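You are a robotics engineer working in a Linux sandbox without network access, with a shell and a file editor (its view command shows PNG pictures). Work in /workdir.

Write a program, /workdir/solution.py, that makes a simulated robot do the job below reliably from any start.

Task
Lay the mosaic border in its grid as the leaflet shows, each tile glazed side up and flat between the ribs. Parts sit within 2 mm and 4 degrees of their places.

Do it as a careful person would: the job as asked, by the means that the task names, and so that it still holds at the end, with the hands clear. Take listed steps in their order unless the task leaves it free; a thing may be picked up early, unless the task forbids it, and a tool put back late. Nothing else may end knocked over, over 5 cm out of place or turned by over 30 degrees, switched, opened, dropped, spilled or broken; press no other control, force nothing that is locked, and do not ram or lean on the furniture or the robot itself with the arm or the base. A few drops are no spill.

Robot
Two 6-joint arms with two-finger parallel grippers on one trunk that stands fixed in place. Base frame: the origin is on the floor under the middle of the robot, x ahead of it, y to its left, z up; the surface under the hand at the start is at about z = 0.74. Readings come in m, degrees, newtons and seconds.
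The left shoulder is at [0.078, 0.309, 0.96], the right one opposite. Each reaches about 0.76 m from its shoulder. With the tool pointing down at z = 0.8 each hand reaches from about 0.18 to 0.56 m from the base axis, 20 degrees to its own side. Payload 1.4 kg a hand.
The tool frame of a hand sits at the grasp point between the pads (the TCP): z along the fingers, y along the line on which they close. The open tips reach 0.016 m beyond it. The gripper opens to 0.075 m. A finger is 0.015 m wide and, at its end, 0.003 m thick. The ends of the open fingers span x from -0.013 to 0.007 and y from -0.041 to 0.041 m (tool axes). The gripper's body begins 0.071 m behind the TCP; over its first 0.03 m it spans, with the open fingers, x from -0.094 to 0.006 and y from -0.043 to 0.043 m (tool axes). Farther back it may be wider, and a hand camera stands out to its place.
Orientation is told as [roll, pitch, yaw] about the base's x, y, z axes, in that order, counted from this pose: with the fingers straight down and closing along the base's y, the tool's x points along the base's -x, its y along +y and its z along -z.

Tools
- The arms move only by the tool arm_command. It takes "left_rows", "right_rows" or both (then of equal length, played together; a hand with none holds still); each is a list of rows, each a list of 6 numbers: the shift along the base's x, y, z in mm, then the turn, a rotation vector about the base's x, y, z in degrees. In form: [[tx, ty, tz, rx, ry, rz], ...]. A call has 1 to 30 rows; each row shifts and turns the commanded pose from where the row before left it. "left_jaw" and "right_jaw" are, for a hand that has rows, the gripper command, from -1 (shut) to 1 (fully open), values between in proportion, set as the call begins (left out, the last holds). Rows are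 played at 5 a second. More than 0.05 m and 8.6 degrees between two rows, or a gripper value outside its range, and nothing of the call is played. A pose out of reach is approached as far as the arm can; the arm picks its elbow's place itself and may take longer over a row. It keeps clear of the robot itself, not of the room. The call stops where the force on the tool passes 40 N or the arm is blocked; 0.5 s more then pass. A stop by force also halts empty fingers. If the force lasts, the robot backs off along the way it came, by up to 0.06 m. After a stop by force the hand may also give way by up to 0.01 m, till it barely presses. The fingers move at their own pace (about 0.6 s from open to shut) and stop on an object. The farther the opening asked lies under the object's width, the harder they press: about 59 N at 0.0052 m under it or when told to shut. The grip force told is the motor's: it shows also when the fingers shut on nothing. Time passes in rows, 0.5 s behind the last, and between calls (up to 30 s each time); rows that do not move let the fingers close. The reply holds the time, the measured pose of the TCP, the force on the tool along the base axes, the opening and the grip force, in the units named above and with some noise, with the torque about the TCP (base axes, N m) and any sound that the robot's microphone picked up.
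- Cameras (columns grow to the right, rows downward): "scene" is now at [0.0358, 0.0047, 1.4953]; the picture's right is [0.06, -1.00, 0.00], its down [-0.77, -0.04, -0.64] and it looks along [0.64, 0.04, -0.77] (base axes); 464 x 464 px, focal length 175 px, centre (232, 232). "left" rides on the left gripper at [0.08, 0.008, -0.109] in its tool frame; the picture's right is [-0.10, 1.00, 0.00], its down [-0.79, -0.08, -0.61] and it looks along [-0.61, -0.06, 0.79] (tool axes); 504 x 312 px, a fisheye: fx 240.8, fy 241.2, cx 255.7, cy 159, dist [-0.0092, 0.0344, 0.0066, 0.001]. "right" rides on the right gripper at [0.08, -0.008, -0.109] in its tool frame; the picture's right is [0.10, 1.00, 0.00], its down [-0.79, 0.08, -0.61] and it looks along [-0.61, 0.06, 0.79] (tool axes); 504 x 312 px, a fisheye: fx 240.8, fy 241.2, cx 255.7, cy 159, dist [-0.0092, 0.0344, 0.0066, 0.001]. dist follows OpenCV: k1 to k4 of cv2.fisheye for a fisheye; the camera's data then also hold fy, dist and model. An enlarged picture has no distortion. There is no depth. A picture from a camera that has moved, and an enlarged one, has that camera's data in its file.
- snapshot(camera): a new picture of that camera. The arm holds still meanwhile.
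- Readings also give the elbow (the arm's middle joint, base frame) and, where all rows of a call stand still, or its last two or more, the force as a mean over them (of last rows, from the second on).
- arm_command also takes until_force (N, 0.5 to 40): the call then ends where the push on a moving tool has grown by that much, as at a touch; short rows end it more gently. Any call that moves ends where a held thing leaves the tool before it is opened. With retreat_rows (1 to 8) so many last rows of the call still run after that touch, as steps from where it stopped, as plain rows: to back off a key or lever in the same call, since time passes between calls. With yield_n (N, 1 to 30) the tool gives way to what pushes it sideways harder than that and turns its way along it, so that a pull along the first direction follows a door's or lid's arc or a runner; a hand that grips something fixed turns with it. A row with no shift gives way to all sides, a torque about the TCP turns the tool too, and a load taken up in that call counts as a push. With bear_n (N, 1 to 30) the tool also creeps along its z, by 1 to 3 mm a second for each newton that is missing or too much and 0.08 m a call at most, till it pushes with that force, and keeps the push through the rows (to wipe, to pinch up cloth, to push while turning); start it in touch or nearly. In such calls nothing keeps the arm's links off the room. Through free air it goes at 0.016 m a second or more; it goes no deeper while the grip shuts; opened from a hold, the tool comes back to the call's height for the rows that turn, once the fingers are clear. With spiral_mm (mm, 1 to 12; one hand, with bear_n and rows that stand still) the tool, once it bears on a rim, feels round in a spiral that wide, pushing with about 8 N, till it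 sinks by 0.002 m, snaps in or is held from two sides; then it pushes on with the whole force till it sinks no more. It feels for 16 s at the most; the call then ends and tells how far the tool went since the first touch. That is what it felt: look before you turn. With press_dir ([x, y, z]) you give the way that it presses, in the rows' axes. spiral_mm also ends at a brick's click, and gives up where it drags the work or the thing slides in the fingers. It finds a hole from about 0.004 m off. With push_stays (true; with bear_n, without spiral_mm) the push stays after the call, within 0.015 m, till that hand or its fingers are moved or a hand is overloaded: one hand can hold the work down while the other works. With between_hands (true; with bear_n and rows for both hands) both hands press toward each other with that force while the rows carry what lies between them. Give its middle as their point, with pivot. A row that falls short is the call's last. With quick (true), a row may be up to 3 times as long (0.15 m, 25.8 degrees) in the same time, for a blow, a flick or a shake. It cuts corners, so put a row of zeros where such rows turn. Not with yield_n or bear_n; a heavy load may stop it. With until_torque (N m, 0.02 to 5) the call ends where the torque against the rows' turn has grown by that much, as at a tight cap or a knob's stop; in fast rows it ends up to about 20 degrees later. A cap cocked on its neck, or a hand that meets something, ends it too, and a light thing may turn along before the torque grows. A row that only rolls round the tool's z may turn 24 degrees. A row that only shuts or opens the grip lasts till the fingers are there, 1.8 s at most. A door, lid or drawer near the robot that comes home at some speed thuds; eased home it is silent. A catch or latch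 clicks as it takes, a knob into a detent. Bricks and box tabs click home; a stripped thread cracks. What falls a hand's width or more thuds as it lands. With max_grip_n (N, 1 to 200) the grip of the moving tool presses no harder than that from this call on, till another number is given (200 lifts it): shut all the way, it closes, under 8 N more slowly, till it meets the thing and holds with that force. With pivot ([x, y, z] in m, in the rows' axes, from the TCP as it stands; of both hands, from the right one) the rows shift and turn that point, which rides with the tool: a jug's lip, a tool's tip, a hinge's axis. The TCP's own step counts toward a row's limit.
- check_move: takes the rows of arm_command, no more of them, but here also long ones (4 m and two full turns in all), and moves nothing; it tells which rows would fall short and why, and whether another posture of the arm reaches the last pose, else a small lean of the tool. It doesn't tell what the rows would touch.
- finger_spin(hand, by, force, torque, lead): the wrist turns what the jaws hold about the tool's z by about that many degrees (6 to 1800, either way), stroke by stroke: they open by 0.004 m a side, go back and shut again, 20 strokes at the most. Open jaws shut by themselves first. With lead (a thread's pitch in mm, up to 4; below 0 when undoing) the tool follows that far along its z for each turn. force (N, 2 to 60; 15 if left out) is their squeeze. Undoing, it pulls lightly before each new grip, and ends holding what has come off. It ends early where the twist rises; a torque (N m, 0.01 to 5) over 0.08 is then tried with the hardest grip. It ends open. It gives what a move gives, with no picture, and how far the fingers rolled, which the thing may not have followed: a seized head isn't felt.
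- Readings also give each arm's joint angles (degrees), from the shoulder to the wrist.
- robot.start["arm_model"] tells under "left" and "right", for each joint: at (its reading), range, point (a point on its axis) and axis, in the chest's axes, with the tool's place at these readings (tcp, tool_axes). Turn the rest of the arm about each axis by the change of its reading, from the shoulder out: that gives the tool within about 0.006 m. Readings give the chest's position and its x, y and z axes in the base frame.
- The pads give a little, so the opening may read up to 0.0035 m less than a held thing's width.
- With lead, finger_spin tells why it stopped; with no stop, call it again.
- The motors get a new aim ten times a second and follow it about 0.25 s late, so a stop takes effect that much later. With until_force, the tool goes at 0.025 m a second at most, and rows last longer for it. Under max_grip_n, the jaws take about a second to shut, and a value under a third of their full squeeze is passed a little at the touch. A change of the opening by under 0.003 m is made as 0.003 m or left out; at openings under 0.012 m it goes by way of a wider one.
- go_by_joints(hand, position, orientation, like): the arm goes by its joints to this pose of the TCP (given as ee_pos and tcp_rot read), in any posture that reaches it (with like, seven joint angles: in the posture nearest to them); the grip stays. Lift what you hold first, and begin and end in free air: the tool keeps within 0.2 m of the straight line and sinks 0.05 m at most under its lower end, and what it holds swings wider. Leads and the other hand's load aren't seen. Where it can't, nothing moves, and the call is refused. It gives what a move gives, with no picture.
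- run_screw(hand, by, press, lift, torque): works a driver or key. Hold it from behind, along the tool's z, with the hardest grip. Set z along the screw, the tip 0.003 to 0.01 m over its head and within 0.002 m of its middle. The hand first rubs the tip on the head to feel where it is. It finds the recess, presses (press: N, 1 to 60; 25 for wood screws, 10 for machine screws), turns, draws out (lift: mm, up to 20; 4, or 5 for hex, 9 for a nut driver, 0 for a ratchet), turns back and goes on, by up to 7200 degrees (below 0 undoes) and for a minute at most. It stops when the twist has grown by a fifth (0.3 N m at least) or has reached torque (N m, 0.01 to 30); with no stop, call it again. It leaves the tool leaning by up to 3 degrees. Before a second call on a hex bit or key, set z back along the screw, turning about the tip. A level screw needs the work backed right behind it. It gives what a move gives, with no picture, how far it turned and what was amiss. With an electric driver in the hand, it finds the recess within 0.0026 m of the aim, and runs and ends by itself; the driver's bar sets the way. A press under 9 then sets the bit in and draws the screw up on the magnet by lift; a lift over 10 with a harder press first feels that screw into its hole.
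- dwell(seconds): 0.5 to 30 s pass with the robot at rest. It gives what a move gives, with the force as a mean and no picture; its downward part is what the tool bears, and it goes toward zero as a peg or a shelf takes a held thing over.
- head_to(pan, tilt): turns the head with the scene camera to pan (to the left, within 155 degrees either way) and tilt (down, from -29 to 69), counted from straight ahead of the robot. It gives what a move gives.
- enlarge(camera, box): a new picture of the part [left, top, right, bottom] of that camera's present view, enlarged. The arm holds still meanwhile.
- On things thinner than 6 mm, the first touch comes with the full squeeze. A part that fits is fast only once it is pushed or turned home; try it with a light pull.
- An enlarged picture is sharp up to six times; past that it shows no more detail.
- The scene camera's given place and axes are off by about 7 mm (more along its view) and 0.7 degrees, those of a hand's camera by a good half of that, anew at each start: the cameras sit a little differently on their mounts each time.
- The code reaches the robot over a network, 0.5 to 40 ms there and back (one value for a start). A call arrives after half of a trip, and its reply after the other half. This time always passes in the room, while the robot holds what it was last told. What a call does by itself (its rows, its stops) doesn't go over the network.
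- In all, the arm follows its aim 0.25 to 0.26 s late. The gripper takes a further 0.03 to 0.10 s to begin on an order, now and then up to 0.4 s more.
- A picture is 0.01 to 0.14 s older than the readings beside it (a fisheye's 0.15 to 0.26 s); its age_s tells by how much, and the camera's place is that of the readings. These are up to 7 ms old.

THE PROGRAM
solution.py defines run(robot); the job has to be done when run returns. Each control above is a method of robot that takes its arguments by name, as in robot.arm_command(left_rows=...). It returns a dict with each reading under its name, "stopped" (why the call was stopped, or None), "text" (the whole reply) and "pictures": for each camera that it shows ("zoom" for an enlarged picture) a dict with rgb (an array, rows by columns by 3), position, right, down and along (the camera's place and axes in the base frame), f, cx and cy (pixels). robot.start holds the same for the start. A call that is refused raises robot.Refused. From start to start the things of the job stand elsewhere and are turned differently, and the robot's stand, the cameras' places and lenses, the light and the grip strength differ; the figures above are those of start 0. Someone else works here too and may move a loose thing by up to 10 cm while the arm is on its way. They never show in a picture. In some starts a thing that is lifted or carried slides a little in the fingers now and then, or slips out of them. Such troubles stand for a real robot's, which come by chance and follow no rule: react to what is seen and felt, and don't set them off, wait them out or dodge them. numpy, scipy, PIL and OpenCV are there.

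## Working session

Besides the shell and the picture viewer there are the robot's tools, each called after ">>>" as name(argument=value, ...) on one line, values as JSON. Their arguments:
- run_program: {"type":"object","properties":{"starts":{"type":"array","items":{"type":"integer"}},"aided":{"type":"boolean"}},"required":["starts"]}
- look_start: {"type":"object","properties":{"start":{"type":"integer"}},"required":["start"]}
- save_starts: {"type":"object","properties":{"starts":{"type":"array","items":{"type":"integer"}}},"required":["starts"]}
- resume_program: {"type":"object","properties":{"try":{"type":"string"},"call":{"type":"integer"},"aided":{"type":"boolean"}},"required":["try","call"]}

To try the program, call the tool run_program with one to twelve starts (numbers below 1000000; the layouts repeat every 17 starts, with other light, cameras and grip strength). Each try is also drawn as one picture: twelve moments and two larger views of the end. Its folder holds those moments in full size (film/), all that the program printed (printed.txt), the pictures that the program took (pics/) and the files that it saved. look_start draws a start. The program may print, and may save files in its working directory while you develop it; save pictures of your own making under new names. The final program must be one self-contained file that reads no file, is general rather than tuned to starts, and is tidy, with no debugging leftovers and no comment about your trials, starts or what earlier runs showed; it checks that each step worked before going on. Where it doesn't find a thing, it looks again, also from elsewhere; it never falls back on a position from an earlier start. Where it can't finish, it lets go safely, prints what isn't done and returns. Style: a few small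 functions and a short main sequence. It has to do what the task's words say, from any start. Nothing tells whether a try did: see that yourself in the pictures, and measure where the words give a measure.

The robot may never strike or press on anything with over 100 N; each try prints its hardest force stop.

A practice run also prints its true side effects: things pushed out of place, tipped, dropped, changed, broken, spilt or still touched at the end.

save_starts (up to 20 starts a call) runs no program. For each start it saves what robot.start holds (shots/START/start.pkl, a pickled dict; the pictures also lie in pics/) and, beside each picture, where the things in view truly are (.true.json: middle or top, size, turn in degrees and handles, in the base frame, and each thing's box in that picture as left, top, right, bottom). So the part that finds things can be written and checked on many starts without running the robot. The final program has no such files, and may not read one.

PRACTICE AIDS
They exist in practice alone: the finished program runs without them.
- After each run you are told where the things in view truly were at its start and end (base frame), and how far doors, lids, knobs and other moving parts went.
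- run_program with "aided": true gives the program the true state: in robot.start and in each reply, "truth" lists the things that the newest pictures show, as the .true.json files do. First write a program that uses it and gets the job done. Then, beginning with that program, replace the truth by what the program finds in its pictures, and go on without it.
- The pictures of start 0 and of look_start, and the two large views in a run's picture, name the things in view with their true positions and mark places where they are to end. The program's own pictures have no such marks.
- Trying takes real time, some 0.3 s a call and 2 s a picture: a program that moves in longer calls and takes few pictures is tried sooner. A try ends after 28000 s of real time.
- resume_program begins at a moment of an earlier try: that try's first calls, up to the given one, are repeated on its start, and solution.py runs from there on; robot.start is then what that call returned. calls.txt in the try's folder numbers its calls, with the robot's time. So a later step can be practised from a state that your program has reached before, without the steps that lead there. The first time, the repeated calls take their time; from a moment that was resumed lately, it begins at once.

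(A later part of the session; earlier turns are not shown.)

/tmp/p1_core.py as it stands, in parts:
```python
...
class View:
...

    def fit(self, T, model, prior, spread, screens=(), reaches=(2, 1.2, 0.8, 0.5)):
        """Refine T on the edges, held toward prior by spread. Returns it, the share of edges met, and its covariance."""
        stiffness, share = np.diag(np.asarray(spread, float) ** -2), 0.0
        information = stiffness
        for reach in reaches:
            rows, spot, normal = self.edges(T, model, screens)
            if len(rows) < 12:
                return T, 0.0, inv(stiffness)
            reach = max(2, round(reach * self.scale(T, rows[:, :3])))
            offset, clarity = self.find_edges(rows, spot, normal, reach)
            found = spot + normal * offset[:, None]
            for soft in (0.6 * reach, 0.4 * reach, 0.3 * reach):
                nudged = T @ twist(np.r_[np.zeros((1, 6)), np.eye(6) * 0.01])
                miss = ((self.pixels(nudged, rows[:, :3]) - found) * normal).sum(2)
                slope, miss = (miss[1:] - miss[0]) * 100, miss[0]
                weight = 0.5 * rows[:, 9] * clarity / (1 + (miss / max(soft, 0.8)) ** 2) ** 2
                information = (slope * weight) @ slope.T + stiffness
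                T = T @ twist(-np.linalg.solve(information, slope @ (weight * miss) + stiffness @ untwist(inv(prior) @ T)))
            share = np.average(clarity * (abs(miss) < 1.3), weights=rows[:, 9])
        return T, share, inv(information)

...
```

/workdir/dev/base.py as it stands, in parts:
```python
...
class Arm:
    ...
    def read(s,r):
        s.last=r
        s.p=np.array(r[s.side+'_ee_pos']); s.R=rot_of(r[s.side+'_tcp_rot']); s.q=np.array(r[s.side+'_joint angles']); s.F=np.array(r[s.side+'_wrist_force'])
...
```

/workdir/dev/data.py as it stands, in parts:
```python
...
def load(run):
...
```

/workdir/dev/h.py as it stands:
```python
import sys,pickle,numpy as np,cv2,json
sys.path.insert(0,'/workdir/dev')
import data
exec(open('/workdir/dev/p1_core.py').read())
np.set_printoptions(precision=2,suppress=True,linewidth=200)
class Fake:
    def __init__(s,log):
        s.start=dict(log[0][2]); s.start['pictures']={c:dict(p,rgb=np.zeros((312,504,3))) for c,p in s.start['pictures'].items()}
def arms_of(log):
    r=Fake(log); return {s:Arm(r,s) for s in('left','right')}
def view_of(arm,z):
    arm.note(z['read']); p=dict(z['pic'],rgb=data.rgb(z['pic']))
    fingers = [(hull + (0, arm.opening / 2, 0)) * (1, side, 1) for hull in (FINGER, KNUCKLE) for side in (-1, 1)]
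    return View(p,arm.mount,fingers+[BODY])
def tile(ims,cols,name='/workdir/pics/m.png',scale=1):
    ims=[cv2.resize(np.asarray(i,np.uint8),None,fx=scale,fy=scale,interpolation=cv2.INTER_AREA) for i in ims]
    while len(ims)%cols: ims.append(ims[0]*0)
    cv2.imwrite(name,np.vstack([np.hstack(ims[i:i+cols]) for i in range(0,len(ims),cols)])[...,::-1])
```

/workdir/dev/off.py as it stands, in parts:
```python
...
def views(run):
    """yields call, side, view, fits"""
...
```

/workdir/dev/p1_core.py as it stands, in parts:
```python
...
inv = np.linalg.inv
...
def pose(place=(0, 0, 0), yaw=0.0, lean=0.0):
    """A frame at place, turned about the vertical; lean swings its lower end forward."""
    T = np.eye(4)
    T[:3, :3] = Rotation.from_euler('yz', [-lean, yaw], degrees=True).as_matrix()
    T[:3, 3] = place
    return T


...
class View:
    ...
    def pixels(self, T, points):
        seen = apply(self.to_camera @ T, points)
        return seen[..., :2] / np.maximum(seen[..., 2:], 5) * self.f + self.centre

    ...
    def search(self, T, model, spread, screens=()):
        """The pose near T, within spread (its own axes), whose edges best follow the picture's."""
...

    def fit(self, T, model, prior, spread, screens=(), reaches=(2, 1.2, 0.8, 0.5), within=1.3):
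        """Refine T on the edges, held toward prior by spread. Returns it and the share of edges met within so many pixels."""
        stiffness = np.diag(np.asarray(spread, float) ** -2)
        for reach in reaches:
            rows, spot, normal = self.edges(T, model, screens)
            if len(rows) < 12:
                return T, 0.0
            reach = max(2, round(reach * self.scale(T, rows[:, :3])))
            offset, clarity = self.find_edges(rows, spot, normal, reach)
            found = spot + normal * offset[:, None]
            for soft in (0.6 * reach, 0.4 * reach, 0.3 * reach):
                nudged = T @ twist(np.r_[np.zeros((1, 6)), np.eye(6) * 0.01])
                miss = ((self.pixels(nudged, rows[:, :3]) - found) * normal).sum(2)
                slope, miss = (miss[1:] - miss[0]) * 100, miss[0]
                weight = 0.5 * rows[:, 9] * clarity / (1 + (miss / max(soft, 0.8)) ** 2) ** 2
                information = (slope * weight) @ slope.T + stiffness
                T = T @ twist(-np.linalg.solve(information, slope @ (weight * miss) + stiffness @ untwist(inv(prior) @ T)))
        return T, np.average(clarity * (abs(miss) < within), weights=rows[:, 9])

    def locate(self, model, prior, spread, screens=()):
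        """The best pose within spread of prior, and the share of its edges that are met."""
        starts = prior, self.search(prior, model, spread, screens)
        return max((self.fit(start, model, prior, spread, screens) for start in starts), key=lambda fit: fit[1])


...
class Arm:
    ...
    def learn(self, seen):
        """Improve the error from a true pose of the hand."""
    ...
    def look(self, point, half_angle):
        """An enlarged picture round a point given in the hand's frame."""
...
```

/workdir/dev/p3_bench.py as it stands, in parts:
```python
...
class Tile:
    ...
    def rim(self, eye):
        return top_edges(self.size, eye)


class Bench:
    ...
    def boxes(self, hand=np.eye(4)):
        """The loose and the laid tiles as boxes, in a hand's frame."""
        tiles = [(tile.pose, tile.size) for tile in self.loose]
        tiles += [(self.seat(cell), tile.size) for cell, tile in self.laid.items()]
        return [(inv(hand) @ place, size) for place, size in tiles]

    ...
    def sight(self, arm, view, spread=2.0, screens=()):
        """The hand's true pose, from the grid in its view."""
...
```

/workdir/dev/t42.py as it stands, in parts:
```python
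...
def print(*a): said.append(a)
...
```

```bash
cd /workdir/dev && cat p3_bench.py p4_plan.py
```

```text
# ---------------------------------------------------------------- the bench

TABLE_HEIGHT = 740.0
MAT_TOP, TABLE_TOP = -10.0, -19.0  # heights over the cells' floor
MAT_MIDDLE, MAT_SIZE = (42, 0, -14.5), np.array([236, 680, 9])
MAT_BACK = 160.0  # behind this the leaflet stands, whose print must not be taken for tiles
ROUND_THE_GRID = [(-40, 260), (40, 260), (120, 260), (120, 80), (120, -80), (120, -260), (40, -260), (-40, -260)]
EVERYWHERE = [(x, y) for x in range(-180, 151, 55) for y in range(-400, 401, 160)]


@dataclass(eq=False)
class Tile:
    kind: tuple  # its shape and colour
    pose: np.ndarray
    clarity: float = 1.0
    stray: bool = False  # it lies aslant, on the grid or on another tile

    @property
    def size(self):
        return SIZES[self.kind[0]]

    def edges(self, eye):
        return box_edges(self.size, eye)

    def rim(self, eye):
        return top_edges(self.size, eye)


class Bench:
    """What is known of the grid and the tiles, and the two arms that take turns over them."""

    def __init__(self, robot):
        self.arms = [Arm(robot, side) for side in ('left', 'right')]
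        self.out = list(self.arms)  # the arms that are not parked
        self.grid = self.mat = pose((450, 0, TABLE_HEIGHT - TABLE_TOP))
        self.grid_moved = False
        self.loose, self.laid, self.held = [], {}, None  # a held tile's pose is in the hand's frame

    def seat(self, cell):
        return self.grid @ CELLS[cell][1]

    def boxes(self, hand=np.eye(4)):
        """The loose and the laid tiles as boxes, in a hand's frame."""
        tiles = [(tile.pose, tile.size) for tile in self.loose]
        tiles += [(self.seat(cell), tile.size) for cell, tile in self.laid.items()]
        return [(inv(hand) @ place, size) for place, size in tiles]

    def obstacles(self, but=None):
        plate = self.grid @ pose(PLATE_MIDDLE + UP * RIB_HEIGHT / 2), PLATE_SIZE + UP * RIB_HEIGHT
        return [plate] + [box for box in self.boxes() if but is None or apart(box[0], but.pose) > 0]

    def supports(self, but=None):
        table = self.mat @ pose(UP * (TABLE_TOP - 10)), np.array([2000, 2000, 20])
        return [table, (self.mat @ pose(MAT_MIDDLE), MAT_SIZE), *self.obstacles(but)]

    def resting(self, size, places):
        """The poses in which a tile comes to rest at these places (x, y, yaw), on whatever lies there."""
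        flat, feet = twist(np.insert(places, [2, 2, 2], 0, axis=1)), lattice(*size[:2] / 2, 8)
        points = apply(flat, 0.93 * feet).reshape(-1, 3)
        ground = [(abs(apply(inv(box), points)) < extent / 2 + 1.5)[:, :2].all(1) * (box[2, 3] + extent[2] / 2)
                  for box, extent in self.supports()]
        slopes = lattice(0.6, 0.6, 13)
        heights = (np.max(ground, 0).reshape(len(flat), 1, -1) - slopes @ feet.T).max(2)
        pitch, roll, zero = np.degrees(np.arcsin(slopes[heights.argmin(1)])).T
        return flat @ twist(np.c_[zero, zero, heights.min(1) + size[2] / 2, roll, -pitch, zero])

    def room(self, points):
        """How far the points are from the grid and the tiles, seen from above."""
        return clearance(points, [(box, size + 60 * UP) for box, size in self.obstacles()])

    def overlaps(self, tile):
        return self.room(apply(tile.pose, patch(tile.size) * (1.6, 1.9, 0))) == 0

    def rise(self, arm):
        """Lift a hand straight up, clear of all tiles; a tile is carried low. Returns that height."""
        height = self.grid[2, 3] + (32 if self.held and not self.held.stray else 45)
        climb = height - arm.where()[2, 3] + arm.read[2, 3] - arm.command[2, 3]
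        if climb > 2:
            arm.shift(climb * UP, speed=12)
        return height

    def park(self, arm):
        self.rise(arm)
        arm.go(pose((280, arm.sign * 430, TABLE_HEIGHT + 160)))
        self.out.remove(arm)

    def travel(self, arm, target, **options):
        """Take an arm to a pose by a way above all tiles, with the other arm parked."""
        for other in [other for other in self.out if other is not arm]:
            self.park(other)
        self.out = [arm]
        arm.go(moved(target, UP * max(0, self.rise(arm) - target[2, 3])), target, **options)

    def reach(self, spot, distance, leans=range(0, 41, 5), yaws=(0, 35)):
        """The arm and the pose that point at a spot from this distance, with a lean early in the list; or two Nones."""
        ways = [(5 * rank + yaw / 2 + 12 * (arm not in self.out), arm, pose(spot, -arm.sign * yaw, lean) @ pose(UP * distance))
                for rank, lean in enumerate(leans) for yaw in yaws for arm in self.arms]
        ways.sort(key=lambda way: way[0])
        return next(((arm, target) for _, arm, target in ways if arm.reaches(target)), (None, None))

    def look_at(self, spot, distance=143, half_angle=30, **options):
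        """Look at a spot past the open fingers. Returns the arm and its view, or two Nones."""
        arm, target = self.reach(spot, distance, **options)
        if arm is None:
            return None, None
        self.travel(arm, target @ pose((-9, 0, 0)), rest=2)
        if arm.opening < 70:
            arm.jaws(MAX_OPENING)
        return arm, arm.look((0, 0, -distance), half_angle)

    def sight(self, arm, view, spread=2.0, screens=()):
        """The hand's true pose, from the grid in its view."""
        hand = arm.where()
        grid, share = view.locate(grid_edges, inv(hand) @ self.grid, spread * np.array([1, 1, 1, 0.2, 0.2, 0.2]),
                                  self.boxes(hand) + list(screens))
        DEBUG and print('   grid', gap(hand, self.grid @ inv(grid)), round(share, 2))
        if share < 0.4:
            self.grid_moved = True
            raise Trouble('the grid is not where it was')
        return self.grid @ inv(grid)

    def find_grid(self, arm):
        """Look from several places until the grid shows. Returns its pose in the hand's frame, and that view."""
        for x, y, lean in ((370, 60, 10), (380, 200, 10), (340, -30, 20), (300, 120, 5)):
            self.travel(arm, pose((x, arm.sign * y, TABLE_HEIGHT + 205), 0, lean), rest=2)
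            view, hand = arm.look((0, 0, 0), 36), arm.where()
            for guess in grid_guesses(view, inv(hand) @ level(hand, self.grid[2, 3])):
                laid = [(guess @ CELLS[cell][1], tile.size) for cell, tile in self.laid.items()]
                grid, share = view.locate(grid_edges, guess, (6, 6, 10, 3, 3, 3), laid)
                DEBUG and print('   found grid', untwist(hand @ grid), round(share, 2))
                if share > 0.55:
                    return grid, view
        raise Trouble('the grid was not found')

    def follow_grid(self):
        """Find the grid anew after it has been moved."""
        arm = self.out[0]
        grid, _ = self.find_grid(arm)
        self.grid, self.grid_moved = level(arm.where() @ grid, self.grid[2, 3]), False

    def calibrate(self, arm):
        """Learn how the arm's camera sits and sees colours, and how far the arm errs."""
        for x, y in ((240, 380), (280, 300), (300, 470)):
            self.travel(arm, pose((x, arm.sign * y, TABLE_HEIGHT + 110)), rest=2)
            if arm.find_fingers():
                break
        grid, view = self.find_grid(arm)
        arm.gains = PLATE_GREY / np.median(view.colours(grid, [cell[:3, 3] * (1, 1, 0) for _, cell in CELLS]), 0)
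        if arm is self.arms[0]:
            self.grid = self.mat = level(arm.where() @ grid, self.grid[2, 3])
        arm.learn(self.grid @ inv(grid))
        for x, y, z, yaw, lean in ((-25, 130, 110, -20, 10), (-25, 20, 70, 10, 30), (5, 120, 50, 0, 15)):
            target = self.grid @ pose((x, arm.sign * y, z), arm.sign * yaw, lean)
            if arm.reaches(target):
                self.travel(arm, target, rest=2)
                arm.learn(self.sight(arm, arm.look((-10, 0, 0), 30), 4))

    def read_leaflet(self):
        """The kind of tile that the leaflet behind the grid shows in each cell."""
        for distance in (220, 150):
            for y in (-60, 60, -180, 180):
                arm, view = self.look_at(apply(self.mat, (240, y, 50)), distance, 34, leans=range(45, 70, 5))
                colours = arm and read_pattern(view)
                if colours:
                    return [(shape, colour) for (shape, _), colour in zip(CELLS, colours)]
        raise Trouble('the leaflet could not be read')

    def scan(self, spot, **options):
        """Look at a spot on the mat's plane. Gives what look like tiles there, and the view with its hand's pose."""
        arm, view = self.look_at(apply(self.mat, (*spot, MAT_TOP)), **options)
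        if arm:
            hand = arm.where()
            for shape, guess, clarity in tile_guesses(view, inv(hand) @ self.mat @ pose((*spot, MAT_TOP + 5))):
                colour = glaze(view.colours(guess, patch(SIZES[shape])))
                if colour and (inv(self.mat) @ hand @ guess)[0, 3] < MAT_BACK:
                    yield Tile((shape, colour), hand @ guess, clarity), view, hand

    def survey(self):
        """Note the tiles that lie round the grid."""
        for spot in ROUND_THE_GRID:
            for tile, view, hand in self.scan(spot):
                rivals = [other for other in self.loose if apart(other.pose, tile.pose) < 34]
                if all(other.clarity < tile.clarity for other in rivals):
                    place, share = view.locate(tile.edges, inv(hand) @ tile.pose, (4, 4, 1.5, 0.3, 0.3, 6))
                    DEBUG and print('   scan', tile.kind, untwist(hand @ place)[[0, 1, 2, 5]], round(tile.clarity, 2), round(share, 2))
                    if share > 0.45:
                        tile.pose = level(hand @ place)
                        self.loose = [other for other in self.loose if other not in rivals] + [tile]

    def unexplained(self, view, hand, colour, points):
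        """Which of the points neither a finger nor a known tile of this colour hides, and which of those show that colour."""
        shown = view.at(view.free, view.pixels(inv(hand), points)) > 0
        for tile, (box, size) in zip([*self.loose, *self.laid.values()], self.boxes()):
            if tile.kind[1] == colour:
                shown &= ~hidden_by(box, size + 9, apply(hand, view.eye), points)
        return shown, shown & (glazes(view.colours(inv(hand), points)) == colour)

    def inspect(self, kinds, glimpse, eye):
        """Look closely where a tile was glimpsed from eye, lying on anything. If it is of one of these kinds, note it."""
        ray = (eye - glimpse.pose[:3, 3]) / (eye[2] - glimpse.pose[2, 3])
        spot = glimpse.pose[:3, 3] + 5 * ray
        arm, view = self.look_at(spot, 65, 26)
        if arm is None:
            return
        hand = arm.where()
        eye = apply(hand, view.eye)
        points = spot + 0.3 * (spot - eye) + lattice(75, 55, 36)
        shown, glazed = self.unexplained(view, hand, glimpse.kind[1], points)

        def likeliest(size):
            def likeness(tries, _):
                covered = hidden_by(self.resting(size, tries + (*spot[:2], 0)), size, eye, points) & shown
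                return (covered & glazed).sum(1) / ((covered | glazed).sum(1) + 20)
            return self.resting(size, [evolve(likeness, (14, 14, 60), (0.3, 0.2, 0.1, 0), 800) + (*spot[:2], 0)])[0]

        guesses = [Tile(kind, likeliest(SIZES[kind[0]])) for kind in kinds]
        on_table = moved(glimpse.pose, (TABLE_TOP - MAT_TOP) * ray)  # there the hue may tell nothing
        if clearance([on_table[:3, 3]], self.supports()) > 1:
            guesses += [Tile(kind, on_table) for kind in kinds]
        fits = [(*view.locate(tile.edges, inv(hand) @ tile.pose, (4, 4, 3, 6, 6, 5)), tile) for tile in guesses]
        place, share, tile = max(fits, key=lambda fit: fit[1])
        tile.pose = hand @ place
        tile.stray = slant(tile.pose) > 4 or self.overlaps(tile)
        covered = hidden_by(tile.pose, tile.size, eye, points)
        DEBUG and print('INSPECT', tile.kind, untwist(tile.pose), [round(float(f[1]), 2) for f in fits], round((covered & glazed).sum() / max(1, covered.sum()), 2), tile.stray, TRUTH(tile.pose))
        if share > 0.5 and (covered & glazed).sum() > 0.25 * covered.sum():
            self.loose.append(tile if tile.stray else replace(tile, pose=level(tile.pose)))

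    def has(self, kind):
        return any(tile.kind == kind for tile in self.loose)

    def stock(self):
        return Counter(tile.kind for tile in [*self.loose, *self.laid.values()])

    def search(self, kinds):
        """Look round, from the hand outward and then from another side, until all tiles of these kinds are known."""
        surplus = self.stock() - Counter(kinds)  # some of these must have been mistaken
        self.loose = [tile for tile in self.loose if tile.kind not in surplus]
        near = apply(inv(self.mat), self.out[0].where()[:3, 3])[:2]
        spots = sorted([near] + EVERYWHERE, key=lambda spot: np.linalg.norm(np.subtract(spot, near) * (2, 1)))
        for yaw, spot in product((0, 35), spots):
            if self.stock() >= Counter(kinds):
                return
            for tile, view, hand in self.scan(spot, yaws=[yaw]):
                missing = [kind for kind in Counter(kinds) - self.stock() if kind[1] == tile.kind[1]]
                _, glazed = self.unexplained(view, hand, tile.kind[1], apply(tile.pose, patch(tile.size)))
                DEBUG and print('   glimpse', tile.kind, untwist(tile.pose)[[0, 1, 5]], round(tile.clarity, 2), glazed.mean())
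                if missing and glazed.mean() > 0.25:
                    self.inspect(missing, tile, apply(hand, view.eye))

    def review(self):
        """Look over the mosaic, and strike off the laid tiles whose cells do not show their colour."""
        for side in (-1, 1):
            arm, view = self.look_at(apply(self.grid, (0, 80 * side, 10)))
            for cell, tile in list(self.laid.items()):
                if arm and side * CELLS[cell][1][1, 3] >= 0:
                    DEBUG and print('   review', cell, tile.kind, np.median(view.colours(inv(arm.where()) @ self.seat(cell), patch(tile.size)), 0), glaze(view.colours(inv(arm.where()) @ self.seat(cell), patch(tile.size))))
                    if glaze(view.colours(inv(arm.where()) @ self.seat(cell), patch(tile.size))) != tile.kind[1]:
                        del self.laid[cell]


# ---------------------------------------------------------------- planning

Hold = namedtuple('Hold', 'arm tile grip width play elbow')  # grip: the hand's pose in the tile's frame
LAYING_LEAN, FETCHING_LEAN = 25, 40
LAYING_ELBOWS, FETCHING_ELBOWS = (58, 48), (58, 48, 38)  # an arm is the steadier the more its elbow is bent


def finger_points(width, play):
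    """Points of the room that the fingers' ends need to open and shut round a tile."""
    return np.array([(x, side * (width / 2 + y), z) for side in (-1, 1) for z in (0, 7, 14)
                     for x in np.linspace(0, 11 + z, 4) for y in np.linspace(1, play + 3.5 + 0.3 * z, 3)])


def holds(bench, tile, most_lean, elbows=FETCHING_ELBOWS):
    """The ways to take a tile clear of its neighbours, easiest first. The fingertips go as deep as they can."""
    obstacles = bench.supports(but=tile) if tile.stray else bench.obstacles(but=tile)
    ways = product(range(3, 10) if tile.stray else (10,), (7, 4), (0, 90, 180, 270), range(5, most_lean + 1, 5), elbows)
    for depth, play, turn, lean, elbow in sorted(ways, key=lambda way: way[3] - 5 * way[0] - 4 * way[1] - 1.7 * way[4]
                                                 + abs(heading(tile.pose @ pose(yaw=way[2]))) / 4):
        lean -= np.degrees(np.arcsin((tile.pose @ pose(yaw=turn))[2, 0]))
        width, grip = tile.size[0 if turn % 180 else 1], pose(yaw=turn) @ pose((0.17 * lean - 7, 0, 5 - depth), 0, lean)
        hand = tile.pose @ grip
        upright = abs(heading(hand)) < 110 and slant(hand) < most_lean + 3
        if upright and clearance(apply(hand, finger_points(width, play)), obstacles) > 1.3:
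            yield from (Hold(arm, tile, grip, width, play, elbow) for arm in bench.arms if arm.reaches(hand, elbow))


def direct(bench, tile, cell):
    """A hold with which one arm lays the tile in its cell with little lean, or None."""
    for hold in holds(bench, tile, LAYING_LEAN, LAYING_ELBOWS):
        over_cell = bench.seat(cell) @ pose(yaw=-heading(hold.grip)) @ hold.grip
        if hold.width == tile.size[1] and hold.arm.reaches(over_cell, hold.elbow):
            return hold
    return None


def table_places(bench, arm, grip):
    """Free places on the bare table, in front of the mat, where the arm can set down a tile held like this."""
    dip = max(0, slant(grip) - FETCHING_LEAN)  # the tile goes down far end first where the hand would lean too much
    x, z = apply(bench.mat, (-124, 0, TABLE_TOP + 5 + 0.42 * dip))[[0, 2]]
    for y, yaw in product((60, -25, 145, -110, 230, -195), (0, -45, 45)):
        place = pose((x, arm.sign * y, z), yaw, -dip) @ pose(yaw=-heading(grip))
        free = bench.room([place[:3, 3]]) > 50
        if free and arm.reaches(place @ grip):
            yield place


def by_way_of_table(bench, tile, cell=None):
    """A hold and a place on the table for the tile, from where it can go straight to the cell if one is given; or None."""
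    for hold in holds(bench, tile, FETCHING_LEAN):
        for place in table_places(bench, hold.arm, hold.grip):
            if cell is None or direct(bench, Tile(tile.kind, place), cell):
                return hold, place
    return None


def way_out(bench, tile):
    """A step by which a tile, struck off the loose ones, may be slid to where it can be gripped; or None."""
    for length, angle in product((12, 25, 40), range(0, 360, 45)):
        step = apply(pose(yaw=angle), (-length, 0, 0))
        shifted = replace(tile, pose=moved(tile.pose, step))
        if (tile.stray or not bench.overlaps(shifted)) and any(holds(bench, shifted, FETCHING_LEAN - 5)):
            return step
    return None
```

```bash
cd /workdir/dev && cat p5_act.py; cat debug.py; cat logger.py; cat mk.sh; cat sm.sh
```

```text
# ---------------------------------------------------------------- handling tiles
# A tile is struck off the loose ones while it is handled, so that a step
# which fails leaves it missing, to be looked for afresh.

RELEASE = pose((0, 0, 11))  # the fingertips stay above the laid tiles
FLAT = (0, 0)


def pick(bench, hold):
    """Grip a tile; unless it is a stray, with the fingertips resting beside it, which fixes its height in the hand."""
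    arm, tile, above = hold.arm, hold.tile, pose((0, 0, 0 if hold.tile.stray else 3))
    bench.loose.remove(tile)

    def find(expected, spread):
        view = arm.look(expected[:3, 3], 22)
        place, share = view.locate(tile.edges, expected, spread, bench.boxes(arm.where()))
        DEBUG and print('   tile', untwist(inv(expected) @ place), round(share, 2), 'tips', round(inv(place)[2, 3] + 5, 1), glaze(view.colours(place, patch(tile.size))))
        if share < 0.33:
            raise Trouble('a tile is not where it was')
        return place

    def measure():
        hand = arm.where()
        place = hand @ find(inv(hand) @ tile.pose, (3, 3, 2, 0.4, 0.4, 3))
        tile.pose = moved(place if tile.stray else level(place), UP * (tile.pose[2, 3] - place[2, 3]))
        return inv(hand) @ (tile.pose if tile.stray else place) @ above @ hold.grip

    bench.travel(arm, moved(tile.pose @ hold.grip, 33 * UP))
    arm.jaws(hold.width + 2 * hold.play)
    arm.steer(tile.pose @ above @ hold.grip, measure, (3, hold.play / 2.5, 1.2 if tile.stray else 2, 1.5, 1.5, 1.5), 20)
    if not tile.stray:
        arm.touch_down()
        tile.pose = level(tile.pose, arm.where()[2, 3] + 5)
    arm.jaws(0)
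    DEBUG and print('   width', round(arm.opening, 1), 'height', round(arm.where()[2, 3] - bench.mat[2, 3], 1))
    if abs(arm.opening + 1 - hold.width) > 2.5:
        raise Trouble('the fingers missed a tile')
    along = apply(hold.grip @ inv(arm.where()), tile.pose[:3, 3]) * abs(pose(yaw=heading(hold.grip))[:3, 0]).round()
    bench.held, tile.pose = tile, inv(hold.grip) @ pose(along)
    if not tile.stray:
        tile.pose = find(inv(arm.where()) @ level(arm.where() @ tile.pose, arm.where()[2, 3] + 5), (2, 2, 0.02, 0.05, 0.05, 1))


def put_down(bench, arm, place):
    """Set the held tile on the table by touch, and let go."""
    tile = bench.held
    bench.travel(arm, moved(place @ inv(tile.pose), 9 * UP), rest=2)
    arm.touch_down()
    DEBUG and print('   table', round(arm.where()[2, 3] - bench.mat[2, 3], 1))
    arm.jaws(arm.opening + 12)
    bench.loose.append(Tile(tile.kind, level(arm.where() @ tile.pose, bench.mat[2, 3] + TABLE_TOP + 5)))
    bench.held = None


def set_in(bench, arm, cell):
    """Bring the held tile square over its cell, guided by the ribs, and let go of it just above them."""
    tile, shifts = bench.held, [np.zeros(6)]
    goal = bench.seat(cell) @ RELEASE @ pose(yaw=90 * round(heading(tile.pose) / 90))

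    def measure():
        view = arm.look(tile.pose[:3, 3] + (-8, 0, 0), 30)
        now, share = view.locate(tile.edges, tile.pose, (2, 2, 2, 2, 2, 2))
        slid = abs(view.pixels(now, corners(tile.size)) - view.pixels(tile.pose, corners(tile.size))).mean(0).max()
        DEBUG and print('   held', untwist(inv(tile.pose) @ now), round(share, 2), round(slid / view.scale(now, [(0, 0, 0)]), 2))
        if share < 0.35 or slid > 0.9 * view.scale(now, [(0, 0, 0)]):
            raise Trouble('the tile slid in the fingers')
        shifts.append(untwist(inv(tile.pose) @ view.fit(now, tile.edges, tile.pose, (2, 2, 0.02, 0.05, 0.05, 1))[0]))
        held = tile.pose @ twist(np.mean(shifts, 0))
        return inv(bench.sight(arm, view, screens=[(held, tile.size)])) @ goal @ inv(held)

    bench.travel(arm, moved(goal @ inv(tile.pose), 18 * UP))
    arm.steer(goal @ inv(tile.pose), measure, (0.5, 0.5, 1.2, 1, 1, 0.6), 10)
    arm.jaws(arm.opening + 5)
    bench.held = None


def drag(bench, top, step):
    """Press the shut fingertips on a tile's top and slide it by a step, or until it sinks."""
    margin = np.array([max(step[0], 0) + 15, step[1], 0])
    arm, target = bench.reach(top + margin, 7, range(5, FETCHING_LEAN + 1, 5), (0, 25, 50))
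    if arm is None:
        raise Trouble('a tile is out of reach')
    target = moved(target, -margin)
    bench.travel(arm, moved(target, 18 * UP))
    arm.jaws(0)
    arm.steer(target, lambda: inv(arm.where()) @ target, (3, 2, 3, 3, 3, 3), 0)
    arm.touch_down()
    start, length = arm.read, np.linalg.norm(step)
    for asked in range(3, int(length) + 16, 3):
        arm.shift(3 * step / length, speed=1.5, rest=2)
        gone = gap(start, arm.read)
        if not asked - 18 < gone[:3] @ step / length < length or gone[2] < -1.2:
            break
    DEBUG and print('DRAG', step, gone[:3], gap(target, arm.where())[:3])


def rib_under(bench, tile, cell):
    """The side of its cell on whose rib a tile rests, as x and y: FLAT if it lies between the ribs, None if it is not there."""
    top = apply(bench.seat(cell), 5 * UP)
    arm, view = bench.look_at(top, 35, leans=(35, 40, 30))
    if arm is None:
        raise Trouble('a cell is out of reach')
    hand = bench.sight(arm, view, 3, [(inv(arm.where()) @ bench.seat(cell), tile.size)])
    view, (pitch, roll) = arm.look(apply(inv(hand), top), 13), np.degrees(RIB_HEIGHT / tile.size[:2])
    shares = {}
    for x, y in product((0, -1, 1), repeat=2):
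        rest = twist((2.2 * x, 2.2 * y, RIB_HEIGHT / 2 * (abs(x) + abs(y)), roll * y * (not x), -pitch * x * (not y), 0))
        rest = inv(hand) @ bench.seat(cell) @ rest
        shares[x, y] = view.fit(rest, tile.rim, rest, (0.7, 0.7, 0.5, 0.7, 0.7, 0.7), reaches=(1.5, 1, 0.7, 0.5))[1]
    side = max(shares, key=lambda side: shares[side] - 0.12 * any(side))
    DEBUG and print('LAID', cell, side, round(shares[0, 0], 2), round(max(list(shares.values())[1:]), 2), TRUTH(bench.seat(cell)))
    return side if shares[side] > 0.45 else None


def ease_in(bench, tile, cell):
    """Count a tile as laid once it lies flat in its cell; while it rests on a rib, slide it off."""
    for _ in range(4):
        side = rib_under(bench, tile, cell)
        if side is None:
            raise Trouble('a tile is not in its cell')
        if side == FLAT:
            bench.laid[cell] = tile
            return
        drag(bench, apply(bench.seat(cell), 7 * UP), bench.grid[:3, :2] @ side * -4)
    raise Trouble('a tile does not go into its cell')


def let_go(bench):
    """Leave the working hand empty: a tile that it still holds goes on the table."""
    arm = bench.out[0]
    arm.follow([], rest=3)
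    if bench.held and arm.opening > 15:
        place = next(table_places(bench, arm, inv(bench.held.pose)), None)
        if place is None:
            raise Trouble('there is no room on the table')
        put_down(bench, arm, place)
    else:
        bench.held = None
        arm.jaws(arm.opening + 8)


# ---------------------------------------------------------------- the job

def advance(bench, cell, kind):
    """Do the next thing that this cell needs. Stray tiles are first cleared away to the table."""
    seat, strays = bench.seat(cell), [tile for tile in bench.loose if tile.stray]
    tiles = sorted(strays or (tile for tile in bench.loose if tile.kind == kind), key=lambda tile: apart(tile.pose, seat))
    over_cell = tiles[0].kind == kind and apart(tiles[0].pose, seat) < 6
    if over_cell and rib_under(bench, tiles[0], cell) == FLAT:
        bench.loose.remove(tiles[0])
        bench.laid[cell] = tiles[0]
        return
    for tile in tiles:
        if not tile.stray and (hold := direct(bench, tile, cell)):
            DEBUG and print('PLAN', cell, kind, 'direct', hold.arm.side, untwist(tile.pose @ hold.grip))
            pick(bench, hold)
            set_in(bench, hold.arm, cell)
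            return ease_in(bench, tile, cell)
    for tile in tiles:
        if plan := by_way_of_table(bench, tile, None if tile.stray else cell):
            DEBUG and print('PLAN', cell, kind, 'table', plan[0].arm.side, untwist(tile.pose @ plan[0].grip), untwist(plan[0].grip)[2])
            pick(bench, plan[0])
            return put_down(bench, plan[0].arm, plan[1])
    tile = tiles[0]
    bench.loose.remove(tile)
    if over_cell:
        return ease_in(bench, tile, cell)
    if (step := way_out(bench, tile)) is not None:
        drag(bench, apply(tile.pose, 5 * UP), step)
    raise Trouble('a tile could not be gripped where it lay')


def lay(bench, cell, kinds):
    """Get a tile of the right kind into the cell, if there is one, taking stock afresh after every mishap."""
    upset = False
    for _ in range(16):
        if cell in bench.laid:
            return
        try:
            if bench.grid_moved:
                bench.follow_grid()
            if upset:
                let_go(bench)
            if upset or not bench.has(kinds[cell]):
                bench.search(kinds)
            if not bench.has(kinds[cell]):
                return
            upset = False
            advance(bench, cell, kinds[cell])
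        except Trouble as trouble:
            print(f'Cell {cell + 1}: {trouble}')
            upset = True
    if cell not in bench.laid:
        raise Trouble(f'cell {cell + 1} could not be filled')


def withdraw(bench):
    """Let go and take the hands clear."""
    for _ in range(3):
        try:
            let_go(bench)
            for arm in bench.out[:]:
                bench.park(arm)
            return
        except Trouble as trouble:
            print('While withdrawing:', trouble)


def run(robot):
    bench = Bench(robot)
    try:
        for arm in bench.arms:
            bench.calibrate(arm)
        kinds = bench.read_leaflet()
        DEBUG and print('LEAFLET', ''.join(c[0] if c != 'black' else 'k' for _, c in kinds) == 'yrgbrykggbrykry')
        bench.survey()
        DEBUG and print('TILES', len(bench.loose), Counter(kinds) - bench.stock())
        bench.search(kinds)
        for _ in range(2):
            if len(bench.laid) < len(CELLS):
                for cell in range(len(CELLS)):
                    lay(bench, cell, kinds)
                bench.review()
    except (Trouble, robot.Refused) as trouble:
        print('Stopped:', trouble)
    withdraw(bench)
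    empty = [cell + 1 for cell in range(len(CELLS)) if cell not in bench.laid]
    print(f'Not done: cells {empty}, counted from the back left.' if empty else 'The border is laid.')
DEBUG=1
import builtins as _b
np.set_printoptions(precision=2,suppress=True,linewidth=200)
def print(*a):
    with open('debug.txt','a') as f: _b.print(len(_L[0].log)-1,*a,file=f)
    if str(a[0])[:1].isupper() and str(a[0]).split()[0] not in('PLAN','LAID','INSPECT','DRAG','Cell','SABOTAGE'): _b.print(*a)
def TRUTH(seat):
    tr=[q for q in _L[0].log[-1][2].get('truth',[]) if 'tile' in q['name']]
    if not tr: return ''
    q=min(tr,key=lambda q:np.linalg.norm(np.multiply(q['centre'],1000)-seat[:3,3]))
    return 'truth',q['centre'],q['yaw'],q['tilt']
import pickle as _pk
class Logged:
    def __init__(s,robot):
        s._r=robot; s.start=robot.start; s.Refused=robot.Refused; s.log=[('start',{},s._strip(robot.start))]
    def _strip(s,r):
        o={k:v for k,v in r.items() if k!='pictures'}
        o['pictures']={c:{k:v for k,v in p.items() if k!='rgb'} for c,p in r.get('pictures',{}).items()}
        return o
    def __getattr__(s,n):
        f=getattr(s._r,n)
        def g(**k):
            try: r=f(**k)
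            except s.Refused as e:
                s.log.append((n,k,{'refused':str(e)})); raise
            s.log.append((n,k,s._strip(r))); return r
        return g
    def save(s): _pk.dump(s.log,open('log.pkl','wb'));_pk.dump(_fits,open('fits.pkl','wb'))
_run=run;_fits=[];_fit=View.fit;_L=[]
def _logged_fit(self,T,model,prior,spread,screens=(),**k):
    r=_fit(self,T,model,prior,spread,screens,**k)
    rows,spot,normal=self.edges(r[0],model,screens)
    _fits.append(dict(call=len(_L[0].log)-1,T=r[0],start=T,prior=prior,spread=spread,screens=list(screens),share=r[1],spot=spot.astype(np.float32),name=model.__name__,size=getattr(getattr(model,'__self__',None),'size',None),to_camera=self.to_camera))
    return r
View.fit=_logged_fit
def run(robot):
    L=Logged(robot);_L.append(L)
    try: _run(L)
    finally: L.save()
cd /workdir/dev && cat p1_core.py p2_find.py p3_bench.py p4_plan.py p5_act.py debug.py $1 logger.py > ../solution.py && python3 -c "import ast;ast.parse(open('/workdir/solution.py').read())"
for r in "$@"; do echo $r; grep -E "^[0-9]+ (SABO|LAID|INSPECT|DRAG|Cell|PLAN.*table|Stop|While|Not|REVIEW)" /workdir/runs/$r/debug.txt | sed "s/SABOTAGE/S/;s/, /,/g;s/'truth',//;s/'//g;s/  */ /g" | cut -c1-170; done
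```

```bash
cd /workdir/dev && mkdir -p old/v25 && cp p[1-5]_*.py old/v25/ && cat t62.py; echo ------; cat off.py; echo -----; cat t59.py; echo ----; cat t57.py
```

```text
from off import *
out=[]
for d in sorted(glob.glob('/workdir/runs/02[2-7]_start*')):
    run=d.split('/')[-1]
    try: txt=open(d+'/debug.txt').read()
    except: continue
    for call,side,make,fs in views(run):
        if fs[0]['name']!='rim' or len(fs)!=9: continue
        m=re.search(rf"^{call} LAID (\d+) .*\[(.*)\], (\S+), (\S+)\)",txt,re.M)
        if not m: continue
        z=float(m[2].split(',')[2]);v=make();t=Tile(('narrow' if fs[0]['size'][1]<30 else 'square',''),None)
        sh=[[v.fit(f['prior'],t.rim,f['prior'],f['spread'],reaches=(1.5,1,.7,.5),within=w)[1] for f in fs] for w in (1.3,2,2.6)]
        out.append((run,call,z,float(m[4]),np.array(sh)))
pickle.dump(out,open('/tmp/rim.pkl','wb'))
------
from h import *
import glob,re
DEBUG=0
for p in('p2_find','p3_bench'): exec(open(p+'.py').read())
def views(run):
    """yields call, side, view, fits"""
    log,zs=data.load(run);fits=pickle.load(open(f'/workdir/runs/{run}/fits.pkl','rb'));gains={};A=arms_of(log)
    by={}
    for f in fits: by.setdefault(f['call'],[]).append(f)
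    for z in zs:
        fs=by.get(z['call'])
        if not fs: continue
        a=A[z['side']];a.note(z['read'])
        def make(g=None,a=a,z=z,fs=fs,op=a.opening):
            fingers=[(hull+(0,op/2,0))*(1,s,1) for hull in (FINGER,KNUCKLE) for s in(-1,1)]
            return View(dict(z['pic'],rgb=data.rgb(z['pic'])),inv(fs[0]['to_camera']),fingers+[BODY],gains.get(z['side'],1))
        if z['side'] not in gains:
            f=max(fs,key=lambda f:f['share'])
            if f['share']>.55: gains[z['side']]=PLATE_GREY/np.median(make().colours(f['T'],[c[:3,3]*(1,1,0) for _,c in CELLS]),0)
            continue
        yield z['call'],z['side'],make,fs
-----
from h import *
import glob,re,os
out=[]
for d in sorted(glob.glob(sys.argv[1])):
    log=pickle.load(open(d+'/log.pkl','rb'))
    L=open(d+'/debug.txt').read().split('\n');land=None
    for i,l in enumerate(L):
        m=re.match(r'(\d+) PLAN (\d+) .* (direct|table) (\w+) \[(.*?)\]',l)
        if m: lean=round(-float(m[5].split()[4])/5)*5;side=m[4];cell=int(m[2])
        m=re.match(r'(\d+)\s+steer 0 \[(.*)\]',l)
        if m and 'held' in L[i-2]: land=int(m[1]);miss=np.array(m[2].split(),float)
        m=re.match(r'(\d+) LAID (\d+) \((.*?)\)',l)
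        if m and land:
            tr=log[land][2]['truth'];g=[t for t in tr if 'grid' in t['name']][0]
            G=pose(np.multiply(g['centre'],1000)*(1,1,0)+(0,0,759),g['yaw']+90)@pose((3.4,0,0));S=G@CELLS[cell][1]
            def rel(tr):
                t=min([t for t in tr if 'tile' in t['name']],key=lambda t:np.linalg.norm(np.multiply(t['centre'],1000)-S[:3,3]))
                return apply(inv(S),np.multiply(t['centre'],1000))
            h=rel(tr);e=rel(log[int(m[1])][2]['truth'])
            out.append((side=='left',lean,m[3]!='0, 0',*h,*(h+miss[:3]),*e,CELLS[cell][0]=='narrow',int(d[-3:])));land=None
out=np.array(out,float)
def show(nm,k):
    if k.any(): print('%-10s'%nm,'%3d'%k.sum(),'rib',int(out[k,2].sum()),'held',out[k,3:6].mean(0),'measured-corrected',out[k,6:9].mean(0),'sd',out[k,6:9].std(0),'end',out[k,9:11].mean(0))
show('all',out[:,0]>-1)
for s in (1,0): show('left' if s else 'right',out[:,0]==s)
for ln in (5,10,15,20,25): show(f'lean{ln}',out[:,1]==ln)
for n in (0,1): show('narrow' if n else 'square',out[:,11]==n)
for st in np.unique(out[:,12]):
    for s in (1,0): show(f'{st:.0f}'+'RL'[s],(out[:,12]==st)&(out[:,0]==s))
print(out[out[:,2]==1])
----
from h import *
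for run in sys.argv[1:]:
    log=pickle.load(open(f'/workdir/runs/{run}/log.pkl','rb'));last=None;print(run)
    for i,(n,k,r) in enumerate(log):
        for t in r.get('truth',[]):
            if 'grid' in t['name']:
                v=(t['centre'],t['yaw'])
                if v!=last: print(i,n,v)
                last=v
```

```bash
cd /workdir/dev && python3 - <<'E'
import re
s=open('p1_core.py').read()
s=s.replace('''reaches=(2, 1.2, 0.8, 0.5), within=1.3):
        """Refine T on the edges, held toward prior by spread. Returns it and the share of edges met within so many pixels."""''','''reaches=(2, 1.2, 0.8, 0.5)):
        """Refine T on the edges, held toward prior by spread. Returns it and the share of edges met."""''')
s=s.replace("abs(miss) < within","abs(miss) < 1.3")
open('p1_core.py','w').write(s)
s=open('p3_bench.py').read()
s=s.replace("def sight(self, arm, view, spread=2.0, screens=()):","def sight(self, arm, view, screens=()):")
s=s.replace("""        grid, share = view.locate(grid_edges, inv(hand) @ self.grid, spread * np.array([1, 1, 1, 0.2, 0.2, 0.2]),
                                  self.boxes(hand) + list(screens))""","""        grid, share = view.locate(grid_edges, inv(hand) @ self.grid, (4, 4, 4, 0.8, 0.8, 0.8), self.boxes(hand) + list(screens))""")
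s=s.replace("arm.learn(self.sight(arm, arm.look((-10, 0, 0), 30), 4))","arm.learn(self.sight(arm, arm.look((-10, 0, 0), 30)))")
open('p3_bench.py','w').write(s)
s=open('p5_act.py').read()
s=s.replace("bench.sight(arm, view, screens=[(held, tile.size)])","bench.sight(arm, view, [(held, tile.size)])")
s=s.replace("bench.sight(arm, view, 3, [","bench.sight(arm, view, [")
s=s.replace("RELEASE = pose((0, 0, 11))  # the fingertips stay above the laid tiles","RELEASE = pose((0.6, 0, 12.5))  # from the seat; the fingertips stay above the laid tiles")
open('p5_act.py','w').write(s)
E
diff old/v25/p1_core.py p1_core.py; diff old/v25/p3_bench.py p3_bench.py; diff old/v25/p5_act.py p5_act.py; cat t63.py
cat > t64.py <<'E'
from off import *
out=[]
VAR=[(1.5,1,.7,.5),(1.5,1,.8),(1.5,1,1)]
for d in sorted(glob.glob('/workdir/runs/02[2-7]_start*')):
    run=d.split('/')[-1]
    try: txt=open(d+'/debug.txt').read()
    except: continue
    for call,side,make,fs in views(run):
        if fs[0]['name']!='rim' or len(fs)!=9: continue
        m=re.search(rf"^{call} LAID (\d+) .*\[(.*)\], (\S+), (\S+)\)",txt,re.M)
        if not m: continue
        z=float(m[2].split(',')[2]);v=make();t=Tile(('narrow' if fs[0]['size'][1]<30 else 'square',''),None)
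        sh=[[v.fit(f['prior'],t.rim,f['prior'],f['spread'],reaches=r)[1] for f in fs] for r in VAR]
        # half-size picture
        k=13/19
        rgb=cv2.resize(v.rgb,None,fx=k,fy=k,interpolation=cv2.INTER_AREA);k=rgb.shape[1]/v.rgb.shape[1]
        v.free=cv2.resize(v.free,rgb.shape[1::-1],interpolation=cv2.INTER_NEAREST);v.rgb=rgb;v.tone=np.sqrt(cv2.GaussianBlur(rgb,(0,0),.8)+8);v.f*=k;v.centre=(v.centre+.5)*k-.5
        sh+=[[v.fit(f['prior'],t.rim,f['prior'],f['spread'],reaches=r)[1] for f in fs] for r in VAR[:2]]
        out.append((run,call,z,float(m[4]),np.array(sh)))
pickle.dump(out,open('/tmp/rim.pkl','wb'))
E
time python3 t64.py
```

```text
320,321c320,321
<     def fit(self, T, model, prior, spread, screens=(), reaches=(2, 1.2, 0.8, 0.5), within=1.3):
<         """Refine T on the edges, held toward prior by spread. Returns it and the share of edges met within so many pixels."""
---
>     def fit(self, T, model, prior, spread, screens=(), reaches=(2, 1.2, 0.8, 0.5)):
>         """Refine T on the edges, held toward prior by spread. Returns it and the share of edges met."""
337c337
<         return T, np.average(clarity * (abs(miss) < within), weights=rows[:, 9])
---
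>         return T, np.average(clarity * (abs(miss) < 1.3), weights=rows[:, 9])
113c113
<     def sight(self, arm, view, spread=2.0, screens=()):
---
>     def sight(self, arm, view, screens=()):
116,117c116
<         grid, share = view.locate(grid_edges, inv(hand) @ self.grid, spread * np.array([1, 1, 1, 0.2, 0.2, 0.2]),
<                                   self.boxes(hand) + list(screens))
---
>         grid, share = view.locate(grid_edges, inv(hand) @ self.grid, (4, 4, 4, 0.8, 0.8, 0.8), self.boxes(hand) + list(screens))
158c157
<                 arm.learn(self.sight(arm, arm.look((-10, 0, 0), 30), 4))
---
>                 arm.learn(self.sight(arm, arm.look((-10, 0, 0), 30)))
7c7
< RELEASE = pose((0, 0, 11))  # the fingertips stay above the laid tiles
---
> RELEASE = pose((0.6, 0, 12.5))  # from the seat; the fingertips stay above the laid tiles
71c71
<         return inv(bench.sight(arm, view, screens=[(held, tile.size)])) @ goal @ inv(held)
---
>         return inv(bench.sight(arm, view, [(held, tile.size)])) @ goal @ inv(held)
105c105
<     hand = bench.sight(arm, view, 3, [(inv(arm.where()) @ bench.seat(cell), tile.size)])
---
>     hand = bench.sight(arm, view, [(inv(arm.where()) @ bench.seat(cell), tile.size)])
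from off import *
rng=np.random.default_rng(0);res=[]
for d in sorted(glob.glob('/workdir/runs/02[67]_start*')):
    run=d.split('/')[-1];vs=[v for v in views(run) if v[3][-1]['name']=='grid_edges' and v[0]>45]
    for call,side,make,fs in vs[::7]:
        g=[f for f in fs if f['name']=='grid_edges'];f=max(g,key=lambda f:f['share']);v=make();row=[len(fs)>2,f['share']]
        for off in (0,5,9):
            e=np.r_[unit(rng.normal(size=3)*(1,1,.6))*off,rng.normal(size=3)*.25];prior=f['T']@twist(e)
            for sp in (2,3,4.5):
                T,s=v.locate(grid_edges,prior,sp*np.array([1,1,1,.2,.2,.2]),f['screens'])
                row+=[np.linalg.norm((inv(T)-inv(f['T']))[:3,3]),s]
        res.append(row)
pickle.dump(np.array(res),open('/tmp/sight.pkl','wb'))
real	2m17.966s
user	2m16.178s
sys	0m0.563s
```

```bash
cd /workdir/dev && python3 - <<'E'
import pickle,numpy as np
o=pickle.load(open('/tmp/rim.pkl','rb'))
flat=np.array([x[2]<0.7648 and x[3]<1.5 for x in o]);S=np.array([x[4] for x in o])
print(flat.sum(),(~flat).sum())
np.set_printoptions(precision=2,suppress=True,linewidth=200)
for v in range(S.shape[1]):
    s=S[:,v];m=s[:,1:].max(1)-s[:,0]
    print(v,'flat share low',np.sort(s[flat,0])[:6],'flat margin high',np.sort(m[flat])[-6:],'rib margin',np.sort(m[~flat]),'rib best',np.sort(s[~flat].max(1)))
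E
```

```text
345 11
0 flat share low [0.   0.33 0.34 0.44 0.51 0.55] flat margin high [0.03 0.05 0.05 0.06 0.22 0.45] rib margin [0.19 0.25 0.36 0.36 0.4  0.43 0.47 0.47 0.5  0.57 0.83] rib best [0.61 0.72 0.75 0.87 0.89 0.89 0.9  0.91 0.91 0.95 0.96]
1 flat share low [0.03 0.4  0.44 0.44 0.55 0.58] flat margin high [0.05 0.05 0.07 0.12 0.16 0.37] rib margin [0.15 0.34 0.34 0.4  0.41 0.43 0.43 0.44 0.49 0.49 0.86] rib best [0.62 0.64 0.81 0.89 0.9  0.91 0.91 0.92 0.92 0.99 0.99]
2 flat share low [0.04 0.4  0.4  0.45 0.47 0.59] flat margin high [0.04 0.07 0.07 0.09 0.28 0.35] rib margin [0.04 0.34 0.37 0.38 0.39 0.42 0.43 0.48 0.49 0.51 0.89] rib best [0.54 0.65 0.83 0.88 0.89 0.91 0.91 0.91 0.94 0.99 1.  ]
3 flat share low [0.03 0.34 0.57 0.58 0.59 0.6 ] flat margin high [-0.1  -0.08 -0.02  0.02  0.08  0.35] rib margin [0.13 0.26 0.36 0.4  0.41 0.41 0.44 0.44 0.47 0.59 0.73] rib best [0.44 0.71 0.75 0.79 0.87 0.89 0.9  0.9  0.9  0.91 0.94]
4 flat share low [0.03 0.34 0.48 0.62 0.63 0.66] flat margin high [0.01 0.03 0.03 0.04 0.11 0.38] rib margin [0.27 0.35 0.36 0.38 0.43 0.43 0.44 0.44 0.47 0.58 0.76] rib best [0.65 0.82 0.83 0.86 0.86 0.87 0.89 0.9  0.91 0.93 0.97]
```

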